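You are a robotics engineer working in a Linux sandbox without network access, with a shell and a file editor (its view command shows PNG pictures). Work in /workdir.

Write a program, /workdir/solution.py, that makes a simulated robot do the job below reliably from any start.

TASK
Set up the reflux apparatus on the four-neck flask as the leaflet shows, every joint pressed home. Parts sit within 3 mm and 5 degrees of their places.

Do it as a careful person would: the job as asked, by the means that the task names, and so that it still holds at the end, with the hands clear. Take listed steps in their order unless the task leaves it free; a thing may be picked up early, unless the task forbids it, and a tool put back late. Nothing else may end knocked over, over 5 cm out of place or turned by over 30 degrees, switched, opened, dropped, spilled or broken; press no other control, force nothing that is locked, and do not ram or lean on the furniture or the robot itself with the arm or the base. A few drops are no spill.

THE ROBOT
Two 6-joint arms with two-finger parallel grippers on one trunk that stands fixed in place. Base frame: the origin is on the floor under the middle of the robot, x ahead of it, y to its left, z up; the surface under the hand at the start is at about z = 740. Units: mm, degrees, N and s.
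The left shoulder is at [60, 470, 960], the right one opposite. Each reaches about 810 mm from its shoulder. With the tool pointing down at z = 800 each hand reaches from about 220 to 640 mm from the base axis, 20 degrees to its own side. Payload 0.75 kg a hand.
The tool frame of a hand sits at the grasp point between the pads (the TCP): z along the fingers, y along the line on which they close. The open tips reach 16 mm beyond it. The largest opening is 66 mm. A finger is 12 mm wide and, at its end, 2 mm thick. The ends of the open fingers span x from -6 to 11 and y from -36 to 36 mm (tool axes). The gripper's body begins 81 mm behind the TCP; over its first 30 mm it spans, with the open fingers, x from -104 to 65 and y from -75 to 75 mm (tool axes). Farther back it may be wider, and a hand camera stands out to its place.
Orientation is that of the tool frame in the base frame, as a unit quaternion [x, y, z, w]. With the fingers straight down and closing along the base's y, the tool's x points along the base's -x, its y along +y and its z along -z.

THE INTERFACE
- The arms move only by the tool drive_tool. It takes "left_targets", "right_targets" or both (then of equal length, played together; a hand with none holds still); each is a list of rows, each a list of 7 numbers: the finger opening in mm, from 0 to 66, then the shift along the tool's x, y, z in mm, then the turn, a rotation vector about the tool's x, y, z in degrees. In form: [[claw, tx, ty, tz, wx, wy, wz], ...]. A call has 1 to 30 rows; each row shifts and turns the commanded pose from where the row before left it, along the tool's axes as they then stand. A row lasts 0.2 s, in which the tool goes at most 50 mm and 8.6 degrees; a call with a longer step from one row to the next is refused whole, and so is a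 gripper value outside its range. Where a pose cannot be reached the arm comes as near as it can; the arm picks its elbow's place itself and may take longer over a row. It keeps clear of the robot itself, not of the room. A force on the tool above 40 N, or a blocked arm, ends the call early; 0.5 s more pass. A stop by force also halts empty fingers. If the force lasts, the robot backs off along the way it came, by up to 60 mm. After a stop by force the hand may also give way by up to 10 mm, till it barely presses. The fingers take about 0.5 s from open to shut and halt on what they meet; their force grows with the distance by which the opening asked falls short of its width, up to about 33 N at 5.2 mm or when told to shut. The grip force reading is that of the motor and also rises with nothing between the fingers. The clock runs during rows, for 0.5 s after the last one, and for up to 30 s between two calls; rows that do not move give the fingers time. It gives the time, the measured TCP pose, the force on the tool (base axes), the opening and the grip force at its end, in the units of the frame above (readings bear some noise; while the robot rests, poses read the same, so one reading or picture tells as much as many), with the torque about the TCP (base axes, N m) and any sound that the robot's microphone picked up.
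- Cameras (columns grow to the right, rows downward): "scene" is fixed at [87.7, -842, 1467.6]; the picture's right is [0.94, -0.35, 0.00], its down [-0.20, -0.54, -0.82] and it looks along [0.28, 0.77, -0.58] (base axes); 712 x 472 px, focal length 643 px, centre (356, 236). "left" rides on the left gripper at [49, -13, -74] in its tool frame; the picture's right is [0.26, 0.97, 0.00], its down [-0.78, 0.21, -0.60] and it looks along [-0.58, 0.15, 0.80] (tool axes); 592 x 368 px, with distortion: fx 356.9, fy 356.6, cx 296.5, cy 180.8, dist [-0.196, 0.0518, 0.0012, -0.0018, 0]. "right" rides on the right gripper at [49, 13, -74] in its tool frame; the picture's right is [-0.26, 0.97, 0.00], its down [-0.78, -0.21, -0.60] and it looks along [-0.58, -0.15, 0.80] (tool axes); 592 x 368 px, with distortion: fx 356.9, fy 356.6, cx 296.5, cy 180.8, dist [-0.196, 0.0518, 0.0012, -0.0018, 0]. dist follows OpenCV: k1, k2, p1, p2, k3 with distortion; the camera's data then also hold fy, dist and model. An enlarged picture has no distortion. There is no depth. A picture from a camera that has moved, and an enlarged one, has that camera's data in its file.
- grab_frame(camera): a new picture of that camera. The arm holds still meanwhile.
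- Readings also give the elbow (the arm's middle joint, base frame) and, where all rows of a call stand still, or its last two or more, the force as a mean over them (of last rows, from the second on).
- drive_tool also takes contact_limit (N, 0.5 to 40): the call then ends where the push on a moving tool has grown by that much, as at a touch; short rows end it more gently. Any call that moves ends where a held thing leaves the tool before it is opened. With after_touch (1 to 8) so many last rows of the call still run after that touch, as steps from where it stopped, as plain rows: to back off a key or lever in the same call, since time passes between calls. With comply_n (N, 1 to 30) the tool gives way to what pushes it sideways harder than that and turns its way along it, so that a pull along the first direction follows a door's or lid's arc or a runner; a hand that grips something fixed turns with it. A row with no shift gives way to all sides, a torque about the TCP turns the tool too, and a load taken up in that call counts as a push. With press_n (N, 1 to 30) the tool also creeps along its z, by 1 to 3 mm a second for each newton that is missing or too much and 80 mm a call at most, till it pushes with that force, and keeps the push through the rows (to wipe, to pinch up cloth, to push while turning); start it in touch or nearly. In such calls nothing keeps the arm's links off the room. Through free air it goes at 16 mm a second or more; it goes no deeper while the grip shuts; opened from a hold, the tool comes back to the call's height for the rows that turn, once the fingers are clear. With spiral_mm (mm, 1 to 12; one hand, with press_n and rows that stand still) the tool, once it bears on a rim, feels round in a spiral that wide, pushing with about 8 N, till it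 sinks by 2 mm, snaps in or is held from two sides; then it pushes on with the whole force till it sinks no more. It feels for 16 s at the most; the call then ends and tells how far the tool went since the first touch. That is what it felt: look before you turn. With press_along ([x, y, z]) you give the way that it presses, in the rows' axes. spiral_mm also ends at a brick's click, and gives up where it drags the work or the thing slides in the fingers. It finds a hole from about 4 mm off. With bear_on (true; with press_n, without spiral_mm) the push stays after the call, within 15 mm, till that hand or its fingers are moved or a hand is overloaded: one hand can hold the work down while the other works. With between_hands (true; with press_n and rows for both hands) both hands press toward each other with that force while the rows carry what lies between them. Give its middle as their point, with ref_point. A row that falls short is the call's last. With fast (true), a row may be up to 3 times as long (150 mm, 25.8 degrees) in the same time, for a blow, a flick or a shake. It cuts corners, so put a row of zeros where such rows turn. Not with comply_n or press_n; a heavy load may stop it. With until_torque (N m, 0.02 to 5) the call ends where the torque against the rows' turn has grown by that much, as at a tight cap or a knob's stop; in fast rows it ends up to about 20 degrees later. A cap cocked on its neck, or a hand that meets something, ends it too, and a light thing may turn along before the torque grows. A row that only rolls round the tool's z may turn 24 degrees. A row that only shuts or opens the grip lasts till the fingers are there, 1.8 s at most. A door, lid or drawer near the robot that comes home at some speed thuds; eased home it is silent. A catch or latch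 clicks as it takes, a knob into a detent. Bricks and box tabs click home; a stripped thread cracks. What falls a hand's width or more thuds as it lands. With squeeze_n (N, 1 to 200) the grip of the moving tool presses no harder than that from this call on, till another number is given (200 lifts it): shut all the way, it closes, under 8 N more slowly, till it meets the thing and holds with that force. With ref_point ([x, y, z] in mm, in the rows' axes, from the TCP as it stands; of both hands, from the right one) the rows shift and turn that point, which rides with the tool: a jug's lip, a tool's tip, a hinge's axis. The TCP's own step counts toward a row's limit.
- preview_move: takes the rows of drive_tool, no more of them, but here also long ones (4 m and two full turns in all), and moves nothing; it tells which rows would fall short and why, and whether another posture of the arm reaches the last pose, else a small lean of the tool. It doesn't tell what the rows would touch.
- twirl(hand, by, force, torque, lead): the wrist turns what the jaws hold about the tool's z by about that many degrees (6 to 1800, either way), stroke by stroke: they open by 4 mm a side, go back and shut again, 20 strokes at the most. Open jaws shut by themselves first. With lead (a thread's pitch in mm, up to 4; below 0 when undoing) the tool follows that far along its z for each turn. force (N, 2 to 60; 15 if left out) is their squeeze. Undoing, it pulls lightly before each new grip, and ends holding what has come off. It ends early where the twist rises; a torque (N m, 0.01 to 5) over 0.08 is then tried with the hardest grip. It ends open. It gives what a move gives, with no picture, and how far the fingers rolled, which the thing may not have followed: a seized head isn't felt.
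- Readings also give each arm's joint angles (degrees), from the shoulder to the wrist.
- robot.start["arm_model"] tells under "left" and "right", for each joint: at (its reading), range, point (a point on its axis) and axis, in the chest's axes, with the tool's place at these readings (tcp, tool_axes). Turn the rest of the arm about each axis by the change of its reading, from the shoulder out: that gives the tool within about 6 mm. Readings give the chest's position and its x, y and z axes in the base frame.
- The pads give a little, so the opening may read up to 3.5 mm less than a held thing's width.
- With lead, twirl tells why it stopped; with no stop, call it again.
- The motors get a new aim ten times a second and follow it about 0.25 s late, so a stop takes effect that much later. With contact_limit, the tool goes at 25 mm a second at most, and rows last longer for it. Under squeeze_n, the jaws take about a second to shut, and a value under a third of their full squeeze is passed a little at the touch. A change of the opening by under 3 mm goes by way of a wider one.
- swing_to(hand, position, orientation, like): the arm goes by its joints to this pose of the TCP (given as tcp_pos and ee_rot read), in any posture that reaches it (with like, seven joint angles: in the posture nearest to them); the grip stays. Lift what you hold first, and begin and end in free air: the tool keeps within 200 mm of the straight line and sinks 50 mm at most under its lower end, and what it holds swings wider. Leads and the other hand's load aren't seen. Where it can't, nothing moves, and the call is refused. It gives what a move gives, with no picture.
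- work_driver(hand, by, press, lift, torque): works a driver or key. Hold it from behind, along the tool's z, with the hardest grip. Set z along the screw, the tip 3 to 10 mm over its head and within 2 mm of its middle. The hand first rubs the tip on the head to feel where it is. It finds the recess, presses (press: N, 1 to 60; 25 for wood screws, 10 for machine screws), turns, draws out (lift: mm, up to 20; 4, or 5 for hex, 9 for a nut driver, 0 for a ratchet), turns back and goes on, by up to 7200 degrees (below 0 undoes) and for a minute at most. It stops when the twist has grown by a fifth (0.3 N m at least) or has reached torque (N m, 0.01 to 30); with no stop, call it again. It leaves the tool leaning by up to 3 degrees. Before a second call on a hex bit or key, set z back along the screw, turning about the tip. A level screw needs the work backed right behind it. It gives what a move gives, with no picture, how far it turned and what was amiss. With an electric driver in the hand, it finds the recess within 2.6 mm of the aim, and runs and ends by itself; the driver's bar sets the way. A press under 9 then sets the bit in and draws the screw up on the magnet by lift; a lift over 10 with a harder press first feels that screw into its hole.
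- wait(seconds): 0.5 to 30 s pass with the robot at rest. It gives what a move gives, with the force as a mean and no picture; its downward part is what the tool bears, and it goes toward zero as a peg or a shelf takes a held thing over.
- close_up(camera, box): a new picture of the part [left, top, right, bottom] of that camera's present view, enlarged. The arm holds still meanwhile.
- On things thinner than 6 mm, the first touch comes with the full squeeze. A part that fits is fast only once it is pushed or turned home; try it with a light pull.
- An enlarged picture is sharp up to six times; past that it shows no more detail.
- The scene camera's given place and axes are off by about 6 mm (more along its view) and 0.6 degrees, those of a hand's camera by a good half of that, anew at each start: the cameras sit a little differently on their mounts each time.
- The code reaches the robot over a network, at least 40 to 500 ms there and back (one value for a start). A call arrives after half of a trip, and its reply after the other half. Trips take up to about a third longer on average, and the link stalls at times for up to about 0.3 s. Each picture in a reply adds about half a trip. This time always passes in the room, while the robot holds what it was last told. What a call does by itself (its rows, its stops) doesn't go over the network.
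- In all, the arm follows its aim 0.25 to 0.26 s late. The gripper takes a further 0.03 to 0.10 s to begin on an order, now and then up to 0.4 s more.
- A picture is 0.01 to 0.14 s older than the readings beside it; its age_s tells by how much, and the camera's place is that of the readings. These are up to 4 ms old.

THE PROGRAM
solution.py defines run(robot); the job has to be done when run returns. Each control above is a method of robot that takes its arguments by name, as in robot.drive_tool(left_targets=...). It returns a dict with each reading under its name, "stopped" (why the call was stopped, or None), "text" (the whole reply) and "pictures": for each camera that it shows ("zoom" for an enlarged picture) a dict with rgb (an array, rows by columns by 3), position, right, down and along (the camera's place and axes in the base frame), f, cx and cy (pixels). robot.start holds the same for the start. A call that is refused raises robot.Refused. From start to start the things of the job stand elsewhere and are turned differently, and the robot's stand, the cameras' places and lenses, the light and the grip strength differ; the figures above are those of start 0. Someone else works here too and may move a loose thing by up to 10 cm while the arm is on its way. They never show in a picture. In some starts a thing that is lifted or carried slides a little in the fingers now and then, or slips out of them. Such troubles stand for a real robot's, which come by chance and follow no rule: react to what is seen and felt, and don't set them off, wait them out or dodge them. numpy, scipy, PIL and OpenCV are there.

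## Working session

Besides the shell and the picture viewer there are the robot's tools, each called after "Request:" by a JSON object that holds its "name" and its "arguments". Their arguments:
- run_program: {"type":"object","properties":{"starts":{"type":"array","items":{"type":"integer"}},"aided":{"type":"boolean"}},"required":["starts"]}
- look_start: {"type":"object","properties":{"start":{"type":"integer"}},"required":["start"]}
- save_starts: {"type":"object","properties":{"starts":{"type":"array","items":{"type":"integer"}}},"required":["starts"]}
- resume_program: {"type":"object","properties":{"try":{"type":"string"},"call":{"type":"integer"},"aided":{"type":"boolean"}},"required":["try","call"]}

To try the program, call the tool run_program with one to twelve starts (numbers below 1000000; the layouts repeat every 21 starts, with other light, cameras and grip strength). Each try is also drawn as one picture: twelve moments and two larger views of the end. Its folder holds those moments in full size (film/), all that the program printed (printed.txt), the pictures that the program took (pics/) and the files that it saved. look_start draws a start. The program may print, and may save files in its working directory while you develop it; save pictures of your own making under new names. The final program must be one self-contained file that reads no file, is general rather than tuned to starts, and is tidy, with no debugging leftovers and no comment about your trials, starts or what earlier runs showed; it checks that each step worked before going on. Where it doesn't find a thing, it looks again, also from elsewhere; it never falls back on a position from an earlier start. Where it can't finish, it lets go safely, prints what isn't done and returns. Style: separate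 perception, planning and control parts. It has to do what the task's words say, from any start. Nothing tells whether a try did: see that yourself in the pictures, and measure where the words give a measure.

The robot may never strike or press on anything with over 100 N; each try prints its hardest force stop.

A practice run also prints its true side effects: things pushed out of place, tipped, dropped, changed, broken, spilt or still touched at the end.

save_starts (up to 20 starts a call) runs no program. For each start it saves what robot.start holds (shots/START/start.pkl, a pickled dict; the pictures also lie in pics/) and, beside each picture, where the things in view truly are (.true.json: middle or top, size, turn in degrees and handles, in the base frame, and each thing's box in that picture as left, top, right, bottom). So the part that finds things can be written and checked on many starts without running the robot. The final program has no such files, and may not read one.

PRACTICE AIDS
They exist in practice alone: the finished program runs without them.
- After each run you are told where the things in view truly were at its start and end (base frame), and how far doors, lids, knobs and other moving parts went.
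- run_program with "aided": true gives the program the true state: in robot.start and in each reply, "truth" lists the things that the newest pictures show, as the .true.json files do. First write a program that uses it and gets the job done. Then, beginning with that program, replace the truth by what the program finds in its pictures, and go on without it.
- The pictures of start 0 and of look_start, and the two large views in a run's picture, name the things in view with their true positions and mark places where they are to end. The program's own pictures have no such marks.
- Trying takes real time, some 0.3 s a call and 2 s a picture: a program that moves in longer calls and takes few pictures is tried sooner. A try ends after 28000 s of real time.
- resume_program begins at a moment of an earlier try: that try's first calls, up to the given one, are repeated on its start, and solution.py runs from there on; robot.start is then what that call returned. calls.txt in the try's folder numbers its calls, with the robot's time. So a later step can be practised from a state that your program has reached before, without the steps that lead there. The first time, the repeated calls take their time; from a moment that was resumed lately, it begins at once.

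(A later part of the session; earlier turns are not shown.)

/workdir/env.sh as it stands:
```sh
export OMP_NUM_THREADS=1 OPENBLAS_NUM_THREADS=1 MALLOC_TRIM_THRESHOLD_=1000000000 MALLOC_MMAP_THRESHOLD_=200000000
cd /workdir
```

View /workdir/tmp/v.png

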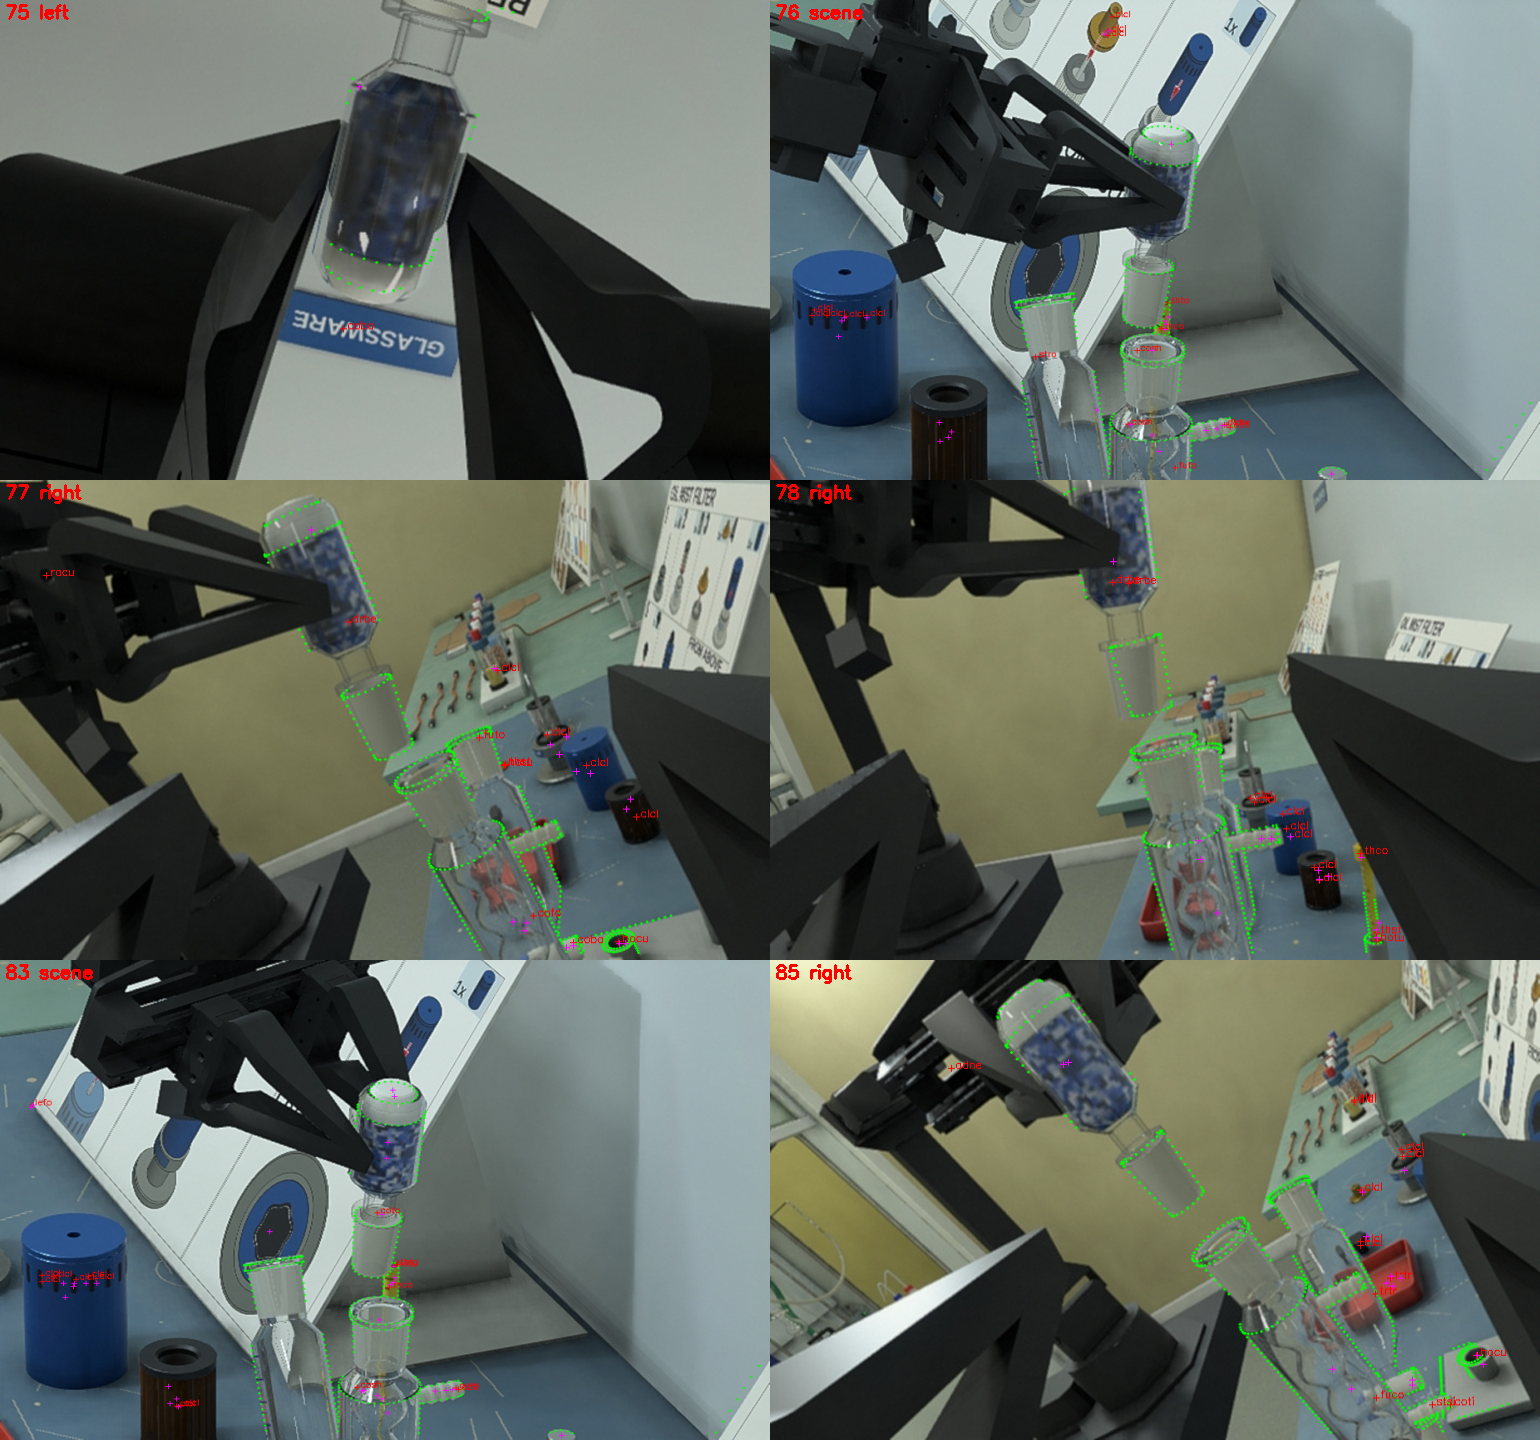

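```bash
. /workdir/env.sh; cd /workdir; cat dev/tasklabels.py; cat dev/train.py; cat dev/pack.py; df -h . | tail -1; free -m; ls runs | cut -c1-3 | uniq -c | tail -12 | tr '\n' ' '
```

```text
"""marks of the task views whose estimate agrees with the truth -> marks.pkl"""
from look import *
from devrun import NAMES,centre
def rigid(A,B):
    a,b=A.mean(0),B.mean(0); U,_,Vt=np.linalg.svd((B-b).T@(A-a)); R=U@np.diag([1,1,np.linalg.det(U@Vt)])@Vt; return pose(R,b-R@a)
def label(d):
    w,V=read(d); out=[]; last={}; stats=np.zeros(4,int)
    for v in V:
        view=restore(w,v); now={NAMES[t['name']]:t for t in v['truth'] or [] if t['name'] in NAMES}; last.update(now)
        if 'stand' not in w.anchors or v['truth'] is None or v['i']<3: continue
        S=w.frame('stand'); T=upright(*np.round(S[:2,3]/50)*50,740,0); G=T@inverse(S)
        still=[n for n in PARTS if n in w.anchors and n in last and not w.holders[n]]
        A=np.array([centre(n,w.frame(n)) for n in still]).reshape(-1,3); B=np.array([last[n]['centre'] for n in still]).reshape(-1,3); ok=norm(carry(G,A)-B)<5
        P=np.array([[0,0,0],[0,0,159],[85,0,235],[-60,70,0],[-60,-70,0]],float); G=rigid(np.r_[A[ok],carry(S,P)],np.r_[B[ok],carry(T,P)])
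        p=view.picture; eye=w.eye(p.camera,view.postures); I=inverse(eye); mask=np.array([l.startswith(('leaf','clut','tray')) for l in LABELS]); rows=[]
        if w.evidence('stand',view).denies: continue
        for n in SHAPES:
            if n=='leaflet': continue
            sh=SHAPES[n]
            t=now.get(n); plain=n in PARTS and n not in FACINGS and t is not None and t['tilt']==180 and t['foot_top_z'][0]<742 and not w.holders.get(n)
            if n not in w.anchors and not plain: mask[sh.mark_labels]=True; continue
            F=inverse(G)@lifted(pose(about(0,180),t['centre']),-sh.length/2) if plain else w.frame(n,view.postures); X=carry(F,sh.mark_points); Y=carry(I,X); inside=p.shows(Y,-12); good=True
            if plain: pass
            elif n in PARTS:
                t=now.get(n)
                if t is None: good=None
                else:
                    e=norm(centre(n,G@F)-t['centre']); a=abs(angle_between((G@F)[:3,2],UP)-t['tilt']); good=e<2.3 and a<3.5
                    if good and inside.any(): ev=w.evidence(n,view); good=ev.fidelity>.45 or ev.outline<15
                    stats[(0 if w.holders[n] else 2)+(not good)]+=inside.any()
            elif n!='stand':
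                good=not inside.any() or not w.evidence(n,view).denies
            if good is False or (good is None and w.holders[n]): mask[sh.mark_labels]=True; continue
            if not inside.any(): continue
            vis=in_sight(X,eye[:3,3],w.screens(p.camera,view.postures,view.openings,[n]),3 if n in PARTS else 8)&p.shows(Y,1)&bool(good)
            if n in FURNITURE: vis&=in_sight(X,eye[:3,3],sh.solids.at(F),20)|np.isin([l for l,_ in sh.marks],['stand liquid','stand clamp'])
            k=1.5 if plain else 4 if w.holders[n] else 1.2 if n in PARTS and F[2,3]>830 else .5
            rows+=[(l,*u,p.focal[0]/y[2],s,k) for l,u,y,s in zip(sh.mark_labels[inside],p.pixels(Y[inside]),Y[inside],vis[inside])]
        M=np.array(rows,'f4').reshape(-1,6); out.append(dict(jpg=v['jpg'],marks=M[:,:5],pick=M[:,5],mask=mask,cam=p.camera,i=v['i']))
    pickle.dump(out,open(d+'/marks.pkl','wb')); print(d,len(out),len(V),'held ok/bad, other ok/bad',stats,flush=True)
if __name__=='__main__':
    for d in sys.argv[1:]: label(d)
import sys; sys.path.insert(0,'/workdir/dev')
import numpy as np,cv2,pickle,glob,time,json,os,net
from labels import LABELS
cv2.setNumThreads(1); NL=len(LABELS); S=192; G=S//4
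FLIP=np.array([LABELS.index(l.replace('left','@').replace('right','left').replace('@','right')) if l.startswith('leaflet') else i for i,l in enumerate(LABELS)])
SIGMA=np.array([2. if l in('clutter','tray') else 1.4 if l.startswith('leaflet') or l in('stand liquid','thermometer stem') else 1. for l in LABELS])
PICK=np.array([.15 if l in('clutter','tray') else .25 if l.startswith('leaflet') else .3 if l.startswith(('rack','holder')) or 'corner' in l else .5 if l.startswith('stand') and l[6:] not in('side','mouth') else .75 if l.startswith(('funnel','condenser')) else 1 for l in LABELS])
def sample(d,rng):
    im=cv2.imdecode(d['jpg'],1); M=d['marks']; w=M[:,4]*d.get('pick',1)*PICK[M[:,0].astype(int)]*(M[:,3]>.33)*np.minimum(M[:,3],1.1)**2; H,W=im.shape[:2]
    if w.sum()>0 and rng.random()<.88:
        m=M[rng.choice(len(M),p=w/w.sum())]; z=min(np.clip(np.exp(rng.normal(0,.25)),.55,1.7)/m[3],np.exp(abs(rng.normal(0,.15)))); c=m[1:3]+rng.uniform(-70,70,2)/z
    else: z=np.exp(-abs(rng.normal(0,.5))); c=rng.uniform([40,40],[W-40,H-40])
    a=rng.uniform(-np.pi,np.pi) if rng.random()<.5 else rng.normal(0,.15); f=rng.random()<.5; R=np.array([[np.cos(a),-np.sin(a)],[np.sin(a),np.cos(a)]])@(np.diag([-1 if f else 1,1])+rng.normal(0,.03,(2,2)))*z
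    if z<.75: im=cv2.GaussianBlur(im,(0,0),.42*np.sqrt(1/z**2-1))
    t=S/2-R@c; im=cv2.warpAffine(im,np.c_[R,t+R@[.5,.5]-.5],(S,S),flags=cv2.INTER_CUBIC,borderValue=(100,100,100))[...,::-1].astype('f4')
    U=M[:,1:3]@R.T+t; vis=M[:,4]>0
    if SPRITES and rng.random()<.33:
        for _ in range(rng.integers(1,4)):
            sp=SPRITES[rng.integers(len(SPRITES))]; px=cv2.imdecode(sp['png'],-1).astype('f4'); m=sp['marks']; k=np.clip(np.exp(rng.normal(0,.27)),.52,1.7)/1.7; a=rng.uniform(0,7); Q=k*np.array([[np.cos(a),-np.sin(a)],[np.sin(a),np.cos(a)]])
            o=rng.uniform(15,S-15,2)-Q@m[rng.integers(len(m)),1:3]; px=cv2.GaussianBlur(px,(0,0),rng.uniform(.35,.75)/k); px=cv2.warpAffine(px,np.c_[Q,o+Q@[.5,.5]-.5],(S,S)); al=px[...,3]/255
            if rng.random()<.6: im*=1-np.float32(rng.uniform(.1,.5))*cv2.blur(cv2.blur(np.roll(al,rng.integers(-8,9,2),(0,1)),(9,9)),(7,7))[...,None]
            im=im*(1-al[...,None])+px[...,:3]; u=np.clip(U,0,S-1).astype(int); vis&=al[u[:,1],u[:,0]]<.5
            U=np.r_[U,m[:,1:3]@Q.T+o]; vis=np.r_[vis,np.ones(len(m),bool)]; M=np.r_[M,np.c_[m[:,:3],m[:,3]*k/z,np.ones(len(m))]]
    if rng.random()<.25:
        for _ in range(rng.integers(1,3)):
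            p=rng.uniform(20,S-20,2); a=rng.uniform(0,7); e=np.array([np.cos(a),np.sin(a)]); n=e[::-1]*[1,-1]; b=rng.uniform(3,14); mask=np.zeros((S,S),'u1'); sp=rng.uniform(20,80)
            cv2.fillPoly(mask,[np.array([p+b*n,p-b*n,p+300*e-sp*n,p+300*e+sp*n]).astype(int)],255,cv2.LINE_AA); al=cv2.GaussianBlur(mask,(0,0),.6).astype('f4')[...,None]/255
            im=im*(1-al)+al*np.float32(rng.uniform(20,75)); u=np.clip(U,0,S-1).astype(int); vis&=mask[u[:,1],u[:,0]]==0
    s=rng.uniform(.75,1.25); C=(s*np.eye(3)+(1-s)/3+rng.normal(0,.025,(3,3)))*np.exp(rng.normal(0,.05,(3,1))+rng.normal(0,.2)); im=cv2.transform(im,C.astype('f4'))+np.float32(rng.normal(0,7))
    if rng.random()<.3: im=cv2.GaussianBlur(im,(0,0),rng.uniform(.4,1.))
    elif rng.random()<.3: im=cv2.addWeighted(im,1.6,cv2.GaussianBlur(im,(0,0),1.2),-.6,0)
    o=rng.integers(0,64,2); im+=NOISE[o[0]:o[0]+S,o[1]:o[1]+S]*np.float32(rng.uniform(0,2.2)**2)
    Y=np.zeros((G,G,NL),'f4'); Wt=np.ones((G,G,NL),'f4'); x=np.arange(G,dtype='f4')+.5
    for m,u,v in sorted(zip(M,U/4,vis),key=lambda t:t[2]):
        if (u<-4).any() or (u>G+4).any(): continue
        l=FLIP[int(m[0])] if f else int(m[0]); g=np.outer(np.exp(-.5*((x-u[1])/SIGMA[l])**2),np.exp(-.5*((x-u[0])/SIGMA[l])**2))
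        if v and .42<m[3]*z<2.1 and (u>0).all() and (u<G).all(): Y[...,l]=np.maximum(Y[...,l],g); Wt[...,l][g>.02]=1
        else: Wt[...,l][g>.003]=0
    if 'mask' in d: Wt[...,d['mask']]=0
    return net.prep(np.clip(im,0,255)),Y,Wt
SPRITES=pickle.load(open('/workdir/tmp/sprites.pkl','rb'))
NOISE=np.random.default_rng(0).normal(size=(S+64,S+64,3)).astype('f4')
def peaks(z,thr=-1.5):
    m=cv2.dilate(z,np.ones((3,3),'u1')); i,j,l=np.nonzero((z==m)&(z>thr)); p=np.pad(1/(1+np.exp(-np.maximum(z,-30))),((2,2),(2,2),(0,0))); o=np.arange(-2,3); w=p[i[:,None,None]+2+o[:,None],j[:,None,None]+2+o,l[:,None,None]]**2
    return np.c_[l,(j+.5+(w.sum(1)*o).sum(1)/w.sum((1,2)))*4,(i+.5+(w.sum(2)*o).sum(1)/w.sum((1,2)))*4,p[i+2,j+2,l]]
def run(P,rgb):
    H,W=rgb.shape[:2]; return net.forward(P,net.prep(np.pad(rgb,((0,-H%32),(0,-W%32),(0,0)),constant_values=100))[None])[0][0]
def evaluate(P,V,detail=False):
    E=[];fp=[]
    for d in V:
        M=d['marks'].copy(); lv=min(1,1.05/np.median(M[:,3])) if len(M) else 1; M[:,1:4]*=lv; K=peaks(run(P,cv2.resize(cv2.imdecode(d['jpg'],1),None,fx=lv,fy=lv,interpolation=cv2.INTER_AREA)[...,::-1]))
        for m,pk in zip(M,d.get('pick',np.zeros(len(M)))):
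            if m[4]>0 and .6<m[3]<1.5: k=K[K[:,0]==m[0]]; E.append((m[0],np.linalg.norm(k[:,1:3]-m[1:3],axis=1).min() if len(k) else 99,pk))
        for k in K[K[:,3]>.3]:
            if 'mask' in d and d['mask'][int(k[0])]: continue
            m=M[M[:,0]==k[0]]
            if not len(m) or np.linalg.norm(m[:,1:3]-k[1:3],axis=1).min()>8: fp.append(int(k[0]))
    E=np.array(E); part=np.array([not l.startswith(('leaf','clut','tray')) for l in LABELS])[E[:,0].astype(int)]; e=E[part,1]
    if detail:
        for i,l in enumerate(LABELS): x=E[E[:,0]==i,1]; print('%s %d %.2f %.1f fp%d'%(l,len(x),(x<6).mean(),np.median(x[x<6]),fp.count(i)),end=' | ')
    return 'held %.2f seated %.2f inverted %.2f '%tuple((E[np.isclose(E[:,2],k),1]<6).mean() for k in(4,1.2,1.5))+'recall %.3f median %.2f p90 %.2f false/pic %.2f'%((e<6).mean(),np.median(e[e<6]),np.percentile(e[e<6],90),len(fp)/len(V))
def load(pats): return [d for p in pats for f in sorted(glob.glob(p)) for d in pickle.load(open(f+'/marks.pkl','rb'))]
if __name__=='__main__':
    cfg=json.loads(sys.argv[1]); rng=np.random.default_rng(int(time.time())); D=load(cfg['train']); V=load(cfg['val'])[::cfg.get('skip',3)]
    w=np.array([d.get('w',1)*(.3+np.sqrt((d['marks'][:,4]*d.get('pick',1)*PICK[d['marks'][:,0].astype(int)]*(d['marks'][:,3]>.45)).sum())) for d in D]); task=np.array(['mask' in d for d in D])
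    if task.any(): s=cfg.get('task',.5); w=np.where(task,s*w/w[task].sum(),(1-s)*w/w[~task].sum())
    w=np.cumsum(w/w.sum())
    import mmap
    def shared(v): a=np.frombuffer(mmap.mmap(-1,v.nbytes),v.dtype).reshape(v.shape); a[...]=v; return a
    P=pickle.load(open(cfg['init'],'rb')) if 'init' in cfg else net.init(NL,rng); P={k:shared(v) for k,v in P.items()}; count=shared(np.zeros(1,int)); N=cfg['steps']; L=[]; t0=time.time(); print(len(D),len(V),flush=True)
    child=cfg.get('workers',2)>1 and os.fork()==0; rng=np.random.default_rng(os.getpid()); O=net.Opt(P); A={k:v.copy() for k,v in P.items()}; nxt=cfg.get('every',1000)
    while True:
        count+=1; it=int(count[0])
        if it<=N:
            X,Y,Wt=map(np.array,zip(*[sample(D[min(np.searchsorted(w,rng.random()),len(D)-1)],rng) for _ in range(8)]))
            z,back=net.forward({k:v.copy() for k,v in P.items()},X); low=np.minimum(z+14,0); np.clip(z,-30,16,out=z); np.exp(z,out=z); p=z/(1+z); p-=Y; g=Y*2; g+=1; Wt*=g; np.multiply(p,Wt,out=g); low*=np.float32(1e-6); g+=low
            if O.t%10==0: L.append(float((g*p).sum()/(Y*Y*Wt).sum()))
            O.step(P,back(g),cfg['lr']*min(it/200,1,.02+(N-it)/(N*cfg.get('decay',.7))),cfg.get('wd',.02))
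        if not child:
            if O.t%3==0:
                for k in P: A[k]+=np.float32(max(.02,3/O.t))*(P[k]-A[k])
            if it>=nxt or it>N: print(it,round(time.time()-t0),'%.3f'%np.mean(L or [0]),evaluate(A,V),flush=True); L=[]; pickle.dump(A,open(cfg['out']+'~','wb')); os.rename(cfg['out']+'~',cfg['out']); nxt+=cfg.get('every',1000)
        if it>N: break
"""nets/x.pkl -> src/95_network.py"""
import sys,pickle,io,lzma,base64,numpy as np
def pack(P,step):
    order=['stem','enc00']+[n for l in(1,2,3) for n in(f'down{l}',f'enc{l}0',f'enc{l}1')]+[n for l in(2,1,0) for n in(f'up{l}',f'dec{l}')]+['hid','out']; A=[]
    for n in order:
        W=P[n]; k=3 if n[:3] in('ste','enc','dec') else 1; s=(np.sqrt((W*W).mean(0))*step*{'stem':.15,'out':.15,'hid':.2,'enc00':.4,'dec0':.4,'up0':.4,'down1':.4}.get(n,.7 if n[3:4]=='1' or n=='up1' else 1)).astype('f2')
        A+=[np.clip(np.round(W/s),-127,127).astype('i1').reshape(k,k,-1,W.shape[1]),np.array([s,P[n+'b']],'f2')]
    f=io.BytesIO(); np.savez(f,*A); t=base64.b85encode(lzma.compress(f.getvalue(),filters=[dict(id=lzma.FILTER_LZMA2,preset=9|lzma.PRESET_EXTREME,lc=0,lp=0,pb=0)])).decode()
    return t,{**P,**{n:(a*b[0].astype('f4')).reshape(P[n].shape) for n,a,b in zip(order,A[::2],A[1::2])}}
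if __name__=='__main__':
    t,_=pack(pickle.load(open(sys.argv[1],'rb')),float(sys.argv[2])); print(len(t))
    open('/workdir/src/95_network.py','w').write('# '+'-'*74+"\n# The weights of MarkFinder's network, layer by layer\n# "+'-'*74+'\nNETWORK = """\n'+'\n'.join(t[i:i+120] for i in range(0,len(t),120))+'\n"""\n')
/dev/vda        252G  8.4G   73G  11% /
               total        used        free      shared  buff/cache   available
Mem:            3987        1218        2176          15         842        2769
Swap:              0           0           0
      1 024       2 025       3 026       8 027      10 028      10 029      10 030       3 031      10 032       1 033       1 034      10 035 
```

```bash
. /workdir/env.sh; cd /workdir; ( cd /workdir; nice python3 dev/tasklabels.py runs/029_* runs/030_* runs/032_* runs/035_* > tmp/lab.log 2>&1 & ); cat src/00_head.py src/10_geometry.py src/20_kinematics.py; cat dev/build.py; ps aux | grep "train.py" | head -1 | cut -c60-600
```

```text
"""Sets up the reflux apparatus on the four-neck flask as the leaflet shows."""
import base64
import copy
import io
import itertools
import lzma
import re
from dataclasses import astuple, dataclass, replace
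from functools import cache, cached_property

import cv2
import numpy as np
from scipy.linalg import block_diag
from scipy.spatial.transform import Rotation
# --------------------------------------------------------------------------
# Geometry
# --------------------------------------------------------------------------
X_AXIS, Y_AXIS, UP = np.eye(3)
TABLE = 740.0
HANDS = ('left', 'right')


def other(hand):
    return HANDS[hand == HANDS[0]]


def norm(v):
    return np.sqrt(np.einsum('...i,...i', v, v))


def unit(v):
    v = np.asarray(v, float)
    return v / np.maximum(norm(v), 1e-12)[..., None]


def rotation(vector):
    """Rotation matrices from rotation vectors in degrees."""
    vector = np.array(vector, float)
    return Rotation.from_rotvec(vector.reshape(-1, 3), degrees=True).as_matrix().reshape(vector.shape + (3,))


def turn_of(matrix):
    """Rotation vectors in degrees from rotation matrices."""
    matrix = np.array(matrix)
    return Rotation.from_matrix(matrix.reshape(-1, 3, 3)).as_rotvec(degrees=True).reshape(matrix.shape[:-1])


def about(axis, degrees):
    """Rotations about coordinate axis 0, 1 or 2."""
    angle = np.radians(degrees)
    matrix = np.zeros(np.shape(angle) + (3, 3))
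    i, j = (axis + 1) % 3, (axis + 2) % 3
    matrix[..., axis, axis] = 1
    matrix[..., i, i] = matrix[..., j, j] = np.cos(angle)
    matrix[..., j, i] = np.sin(angle)
    matrix[..., i, j] = -np.sin(angle)
    return matrix


def pose(matrix=np.eye(3), place=(0, 0, 0)):
    matrix, place = np.asarray(matrix, float), np.asarray(place, float)
    result = np.zeros(np.broadcast_shapes(matrix.shape[:-2], place.shape[:-1]) + (4, 4))
    result[..., :3, :3], result[..., :3, 3], result[..., 3, 3] = matrix, place, 1
    return result


def inverse(frame):
    back = np.swapaxes(frame[..., :3, :3], -1, -2)
    return pose(back, -(back @ frame[..., :3, 3:])[..., 0])


def carry(frame, points):
    """Points given in one or many frames, in the axes that the frames are given in."""
    points = np.asarray(points, float)
    if points.ndim == 1:
        return frame[..., :3, :3] @ points + frame[..., :3, 3]
    return points @ np.swapaxes(frame[..., :3, :3], -1, -2) + frame[..., None, :3, 3]


def shifted(frame, shift):
    return pose(frame[..., :3, :3], frame[..., :3, 3] + shift)


def nudged(frame, step):
    """The frame shifted by step[:3] and turned about its origin by step[3:], in base axes."""
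    return pose(rotation(step[3:]) @ frame[:3, :3], frame[:3, 3] + step[:3])


def displaced(frame, step):
    """The frame shifted by step[:3] and turned by step[3:], in its own axes."""
    step = np.asarray(step, float)
    return frame @ pose(rotation(step[..., 3:]), step[..., :3])


def gap(start, end):
    """The step that nudges the frame start onto the frame end."""
    turn = end[..., :3, :3] @ np.swapaxes(start[..., :3, :3], -1, -2)
    return np.concatenate([end[..., :3, 3] - start[..., :3, 3], turn_of(turn)], -1)


def upright(x, y, z, yaw):
    return pose(about(2, yaw), np.stack(np.broadcast_arrays(x, y, z), -1))


def heading(vector):
    return np.degrees(np.arctan2(vector[..., 1], vector[..., 0]))


def angle_between(a, b):
    return np.degrees(np.arccos(np.clip((unit(a) * unit(b)).sum(-1), -1, 1)))


def wrapped(degrees):
    return degrees - 360 * np.round(degrees / 360)


def frame_along(origin, axis, side=(0.31, 0.52, 0.13)):
    """A frame with its z along axis and its y as near to side as can be."""
    z = unit(axis)
    x = unit(np.cross(side, z))
    return pose(np.stack([x, np.cross(z, x), z], -1), origin)


def lifted(frame, distance):
    """The frame shifted along its own z."""
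    return shifted(frame, frame[..., :3, 2] * np.asarray(distance, float)[..., None])


def combinations(*choices):
    """Every combination of the choices, as one array for each."""
    return [grid.ravel() for grid in np.meshgrid(*choices, indexing='ij')]


class Solids:
    """Boxes, cones and balls. A size is: half x, y and z, taper, padding; y < 0 makes it round."""

    def __init__(self, frames=(), sizes=()):
        self.frames = np.reshape(frames, (-1, 4, 4))
        self.sizes = np.reshape(sizes, (-1, 5))

    @classmethod
    def balls(cls, centres, radii):
        return cls(pose(place=centres), np.c_[np.zeros((len(radii), 4)), radii])

    def __add__(self, other):
        return Solids(np.r_[self.frames, other.frames], np.r_[self.sizes, other.sizes])

    def at(self, frame):
        return Solids(frame @ self.frames, self.sizes)

    @property
    def extents(self):
        """Half the sides of boxes that just hold the solids, in their own axes."""
        wide, deep, high, taper, pad = self.sizes.T
        wide = wide + np.abs(taper) * high
        return np.c_[wide, np.where(deep < 0, wide, deep), high] + pad[:, None]

    @staticmethod
    def _outside(points, sizes):
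        """How far points lie outside the solids in whose axes they are given; negative inside."""
        (x, y, z), (wide, deep, high, taper, pad) = np.moveaxis(points, -1, 0), sizes.T
        over = np.where(deep < 0, np.hypot(x, y) - taper * z, np.abs(x)) - wide
        over = np.array([over, np.where(deep < 0, -1e3, np.abs(y) - deep), np.abs(z) - high])
        return np.sqrt((np.maximum(over, 0) ** 2).sum(0)) + np.minimum(over.max(0), 0) - pad

    def _within(self, points, far):
        """Those solids that may come within far of the points."""
        centres, extents = self.frames[:, :3, 3], (np.abs(self.frames[:, :3, :3]) * self.extents[:, None]).sum(2) + far
        near = ((centres + extents > points.min(0)) & (centres - extents < points.max(0))).all(1)
        return Solids(self.frames[near], self.sizes[near])

    def distance(self, points, radii=0.0, far=50.0):
        """From balls to the nearest solid: negative inside, and far at the most."""
        flat = np.reshape(points, (-1, 3)).astype('f4')
        radii = np.broadcast_to(radii, np.shape(points)[:-1]).ravel().astype('f4')
        result = np.full(len(flat), far, 'f4')
        near = self._within(flat, radii.max() + far) if len(flat) else self
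        turns, centres = near.frames[:, :3, :3].astype('f4'), near.frames[:, :3, 3].astype('f4')
        sizes = near.sizes.astype('f4')
        bounds = norm(np.maximum(sizes[:, :3], 0)) + sizes[:, 4] + np.float32(far + 2)
        for first in range(0, len(flat), 4000):
            some, pads = flat[first:first + 4000], radii[first:first + 4000]
            apart = (some ** 2).sum(1)[:, None] + (centres ** 2).sum(1) - 2 * some @ centres.T
            i, j = np.nonzero(apart < (bounds + pads[:, None]) ** 2)
            local = np.einsum('nk,nkl->nl', some[i] - centres[j], turns[j])
            np.minimum.at(result, first + i, self._outside(local, sizes[j]) - pads[i])
        return result.reshape(np.shape(points)[:-1])

    def cut(self, starts, ends):
        """Whether the straight lines from starts to ends run through any solid."""
        centres, extents, ways = self.frames[:, :3, 3], self.extents, ends - starts
        along, lengths = ways @ centres.T - (ways * starts).sum(1)[:, None], (ways ** 2).sum(1)[:, None]
        nearest = np.clip(along / lengths, 0, 1)
        apart = (starts ** 2).sum(1)[:, None] + (centres ** 2).sum(1) - 2 * starts @ centres.T
        i, j = np.nonzero(apart + nearest * (nearest * lengths - 2 * along) < (extents ** 2).sum(1))
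        start, way = np.einsum('ank,nkl->anl', [starts[i] - centres[j], ways[i]], self.frames[j, :3, :3])
        sides = (np.array([-extents[j], extents[j]]) - start) / np.where(way == 0, 1e-9, way)
        enter, leave = np.maximum(sides.min(0).max(1), 0), np.minimum(sides.max(0).min(1), 1)
        i, j, start, way, enter, leave = (some[enter < leave] for some in (i, j, start, way, enter, leave))
        shares = enter + (leave - enter) * np.array([0.03, 0.1, 0.22, 0.36, 0.5, 0.64, 0.78, 0.93])[:, None]
        inside = (self._outside(start + shares[..., None] * way, self.sizes[j]) < -0.15).any(0)
        return np.bincount(i[inside], minlength=len(starts)) > 0
def stated_tool(reply, hand):
    return pose(Rotation.from_quat(reply[hand + '_ee_rot']).as_matrix(), reply[hand + '_tcp_pos'])


class Kinematics:
    """One arm's geometry. A posture is six joint readings in degrees, signed as on the right arm."""

    STRETCH = 22.0      # degrees of the elbow's range that are left unused, as the arm is nearly straight there

    def __init__(self, start, hand):
        model = start['arm_model'][hand]
        chest = pose(np.transpose(start['chest axes']), start['chest position'])
        used = [0, 1, 3, 4, 5, 6]
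        self.signs = np.array([-1, 1, 1, -1, 1, -1]) if hand == 'left' else np.ones(6)
        points = carry(chest, np.array(model['point'])[used])
        self.shoulder, elbow, wrist = points[1], points[2], points[4]
        self.upper, self.fore = norm(elbow - self.shoulder), norm(wrist - elbow)
        self.hand = norm(carry(chest, model['tcp']) - wrist)
        self.crank = np.degrees(np.arctan2(60, 300))
        self.low, self.high = np.array(model['range'], float)[used].T
        self.low[2] += self.STRETCH
        self.base, self.offset = pose(place=self.shoulder), np.zeros(6)

    def corrected(self, base_error, offset):
        """The same arm with its base displaced and its joints' readings off by so much."""
        other = copy.copy(self)
        other.base, other.offset = displaced(self.base, base_error), offset
        return other

    def admitting(self, q, room):
        """The same arm with its joints' ranges widened, where need be, to leave a posture so much room."""
        other = copy.copy(self)
        other.low, other.high = np.minimum(self.low, q - room), np.maximum(self.high, q + room)
        return other

    def read(self, reply, hand):
        """The posture in a reply, made finer by the tool's pose."""
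        coarse = np.array(reply[hand + '_joint angles'])[[0, 1, 3, 4, 5, 6]] * self.signs
        fine = self.nearest(stated_tool(reply, hand), coarse)
        return fine if np.abs(fine - coarse).max() < 0.6 else coarse

    def chain(self, q):
        """The elbow's and the wrist's places and the tool's pose."""
        q = q + self.offset
        waist = self.base[..., :3, :3] @ about(2, q[..., 0])
        elbow = self.base[..., :3, 3] + self.upper * (waist @ about(1, q[..., 1] + self.crank))[..., 2]
        forearm = waist @ about(1, q[..., 1] + q[..., 2])
        wrist = elbow + self.fore * forearm[..., 2]
        tool = forearm @ about(2, q[..., 3]) @ about(1, q[..., 4]) @ about(2, q[..., 5])
        return elbow, wrist, pose(tool, wrist + self.hand * tool[..., 2])

    def knee(self, q):
        """The place at which the upper arm is cranked toward the elbow."""
        along = (about(2, q[..., 0]) @ about(1, q[..., 1]))[..., 2]
        return self.shoulder + self.upper * np.cos(np.radians(self.crank)) * along

    def forward(self, q):
        return self.chain(q)[2]

    def postures(self, tool):
        """Both wrist postures for tool poses, shape (..., 2, 6); NaN out of reach."""
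        tool = inverse(self.base) @ tool
        reach = tool[..., :3, 3] - self.hand * tool[..., :3, 2]
        span = norm(reach)
        with np.errstate(invalid='ignore'):
            lift = np.arccos((self.upper ** 2 + span ** 2 - self.fore ** 2) / (2 * self.upper * span))
            bend = np.arccos((span ** 2 - self.upper ** 2 - self.fore ** 2) / (2 * self.upper * self.fore))
        q0 = heading(reach)
        q1 = np.degrees(np.arctan2(norm(reach[..., :2]), reach[..., 2]) - lift) - self.crank
        q2 = np.degrees(bend) + self.crank
        rest = np.swapaxes(about(2, q0) @ about(1, q1 + q2), -1, -2) @ tool[..., :3, :3]
        q3 = heading(rest[..., 2])
        q4 = np.degrees(np.arctan2(norm(rest[..., :2, 2]), rest[..., 2, 2]))
        q5 = np.degrees(np.arctan2(rest[..., 2, 1], -rest[..., 2, 0]))
        both = [np.stack([q0, q1, q2, q3, q4, q5], -1), np.stack([q0, q1, q2, q3 + 180, -q4, q5 + 180], -1)]
        return wrapped(np.stack(both, -2) - self.offset)

    def nearest(self, tool, q):
        """The postures for tool poses that continue q, whatever the joints' ranges."""
        q = np.asarray(q, float)[..., None, :]
        options = q + wrapped(self.postures(tool) - q)
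        second = norm(options[..., 1, :] - q[..., 0, :]) < norm(options[..., 0, :] - q[..., 0, :])
        return np.where(second[..., None], options[..., 1, :], options[..., 0, :])

    def room(self, q):
        """Degrees left to the nearest end of a joint's range; negative out of reach."""
        return np.nan_to_num(np.minimum(q - self.low, self.high - q).min(-1), nan=-99)

    def loads(self, q):
        """Torques of the arm's own weight on its joints, in N m."""
        elbow, wrist, tool = self.chain(q)
        side = about(2, q[..., 0])[..., 1]
        pitch = (tool[..., :3, :3] @ about(2, -q[..., 5]))[..., 1]
        axes = [UP, side, side, unit(wrist - elbow), pitch, tool[..., :3, 2]]
        pivots = [self.shoulder, self.shoulder, elbow, wrist, wrist, wrist]
        links = [(1, 0.8, (self.shoulder + elbow) / 2), (2, 0.7, (elbow + wrist) / 2),
                 (5, 0.9, carry(tool, (-15, 0, -100)))]
        return np.stack([sum(mass * (np.cross(middle - pivots[j], -0.0098 * UP) * axes[j]).sum(-1)
                             for last, mass, middle in links if j <= last) for j in range(6)], -1)
"""build.py final -> single file;  build.py dev LIMIT PATIENCE -> stub"""
import glob,sys
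if sys.argv[1]=='final':
    s='\n\n'.join(open(f).read() for f in sorted(glob.glob('/workdir/src/*.py'))); open('/workdir/solution.py','w').write(s); print(len(s),s.count('\n'))
else:
    open('/workdir/solution.py','w').write("import os,sys\nos.environ['OMP_NUM_THREADS']=os.environ['OPENBLAS_NUM_THREADS']='1'\nsys.path.insert(0,'/workdir/dev')\nimport devrun\ndef run(robot): devrun.run(robot,limit=%s,patience=%s)\n"%tuple(sys.argv[2:4]))
```

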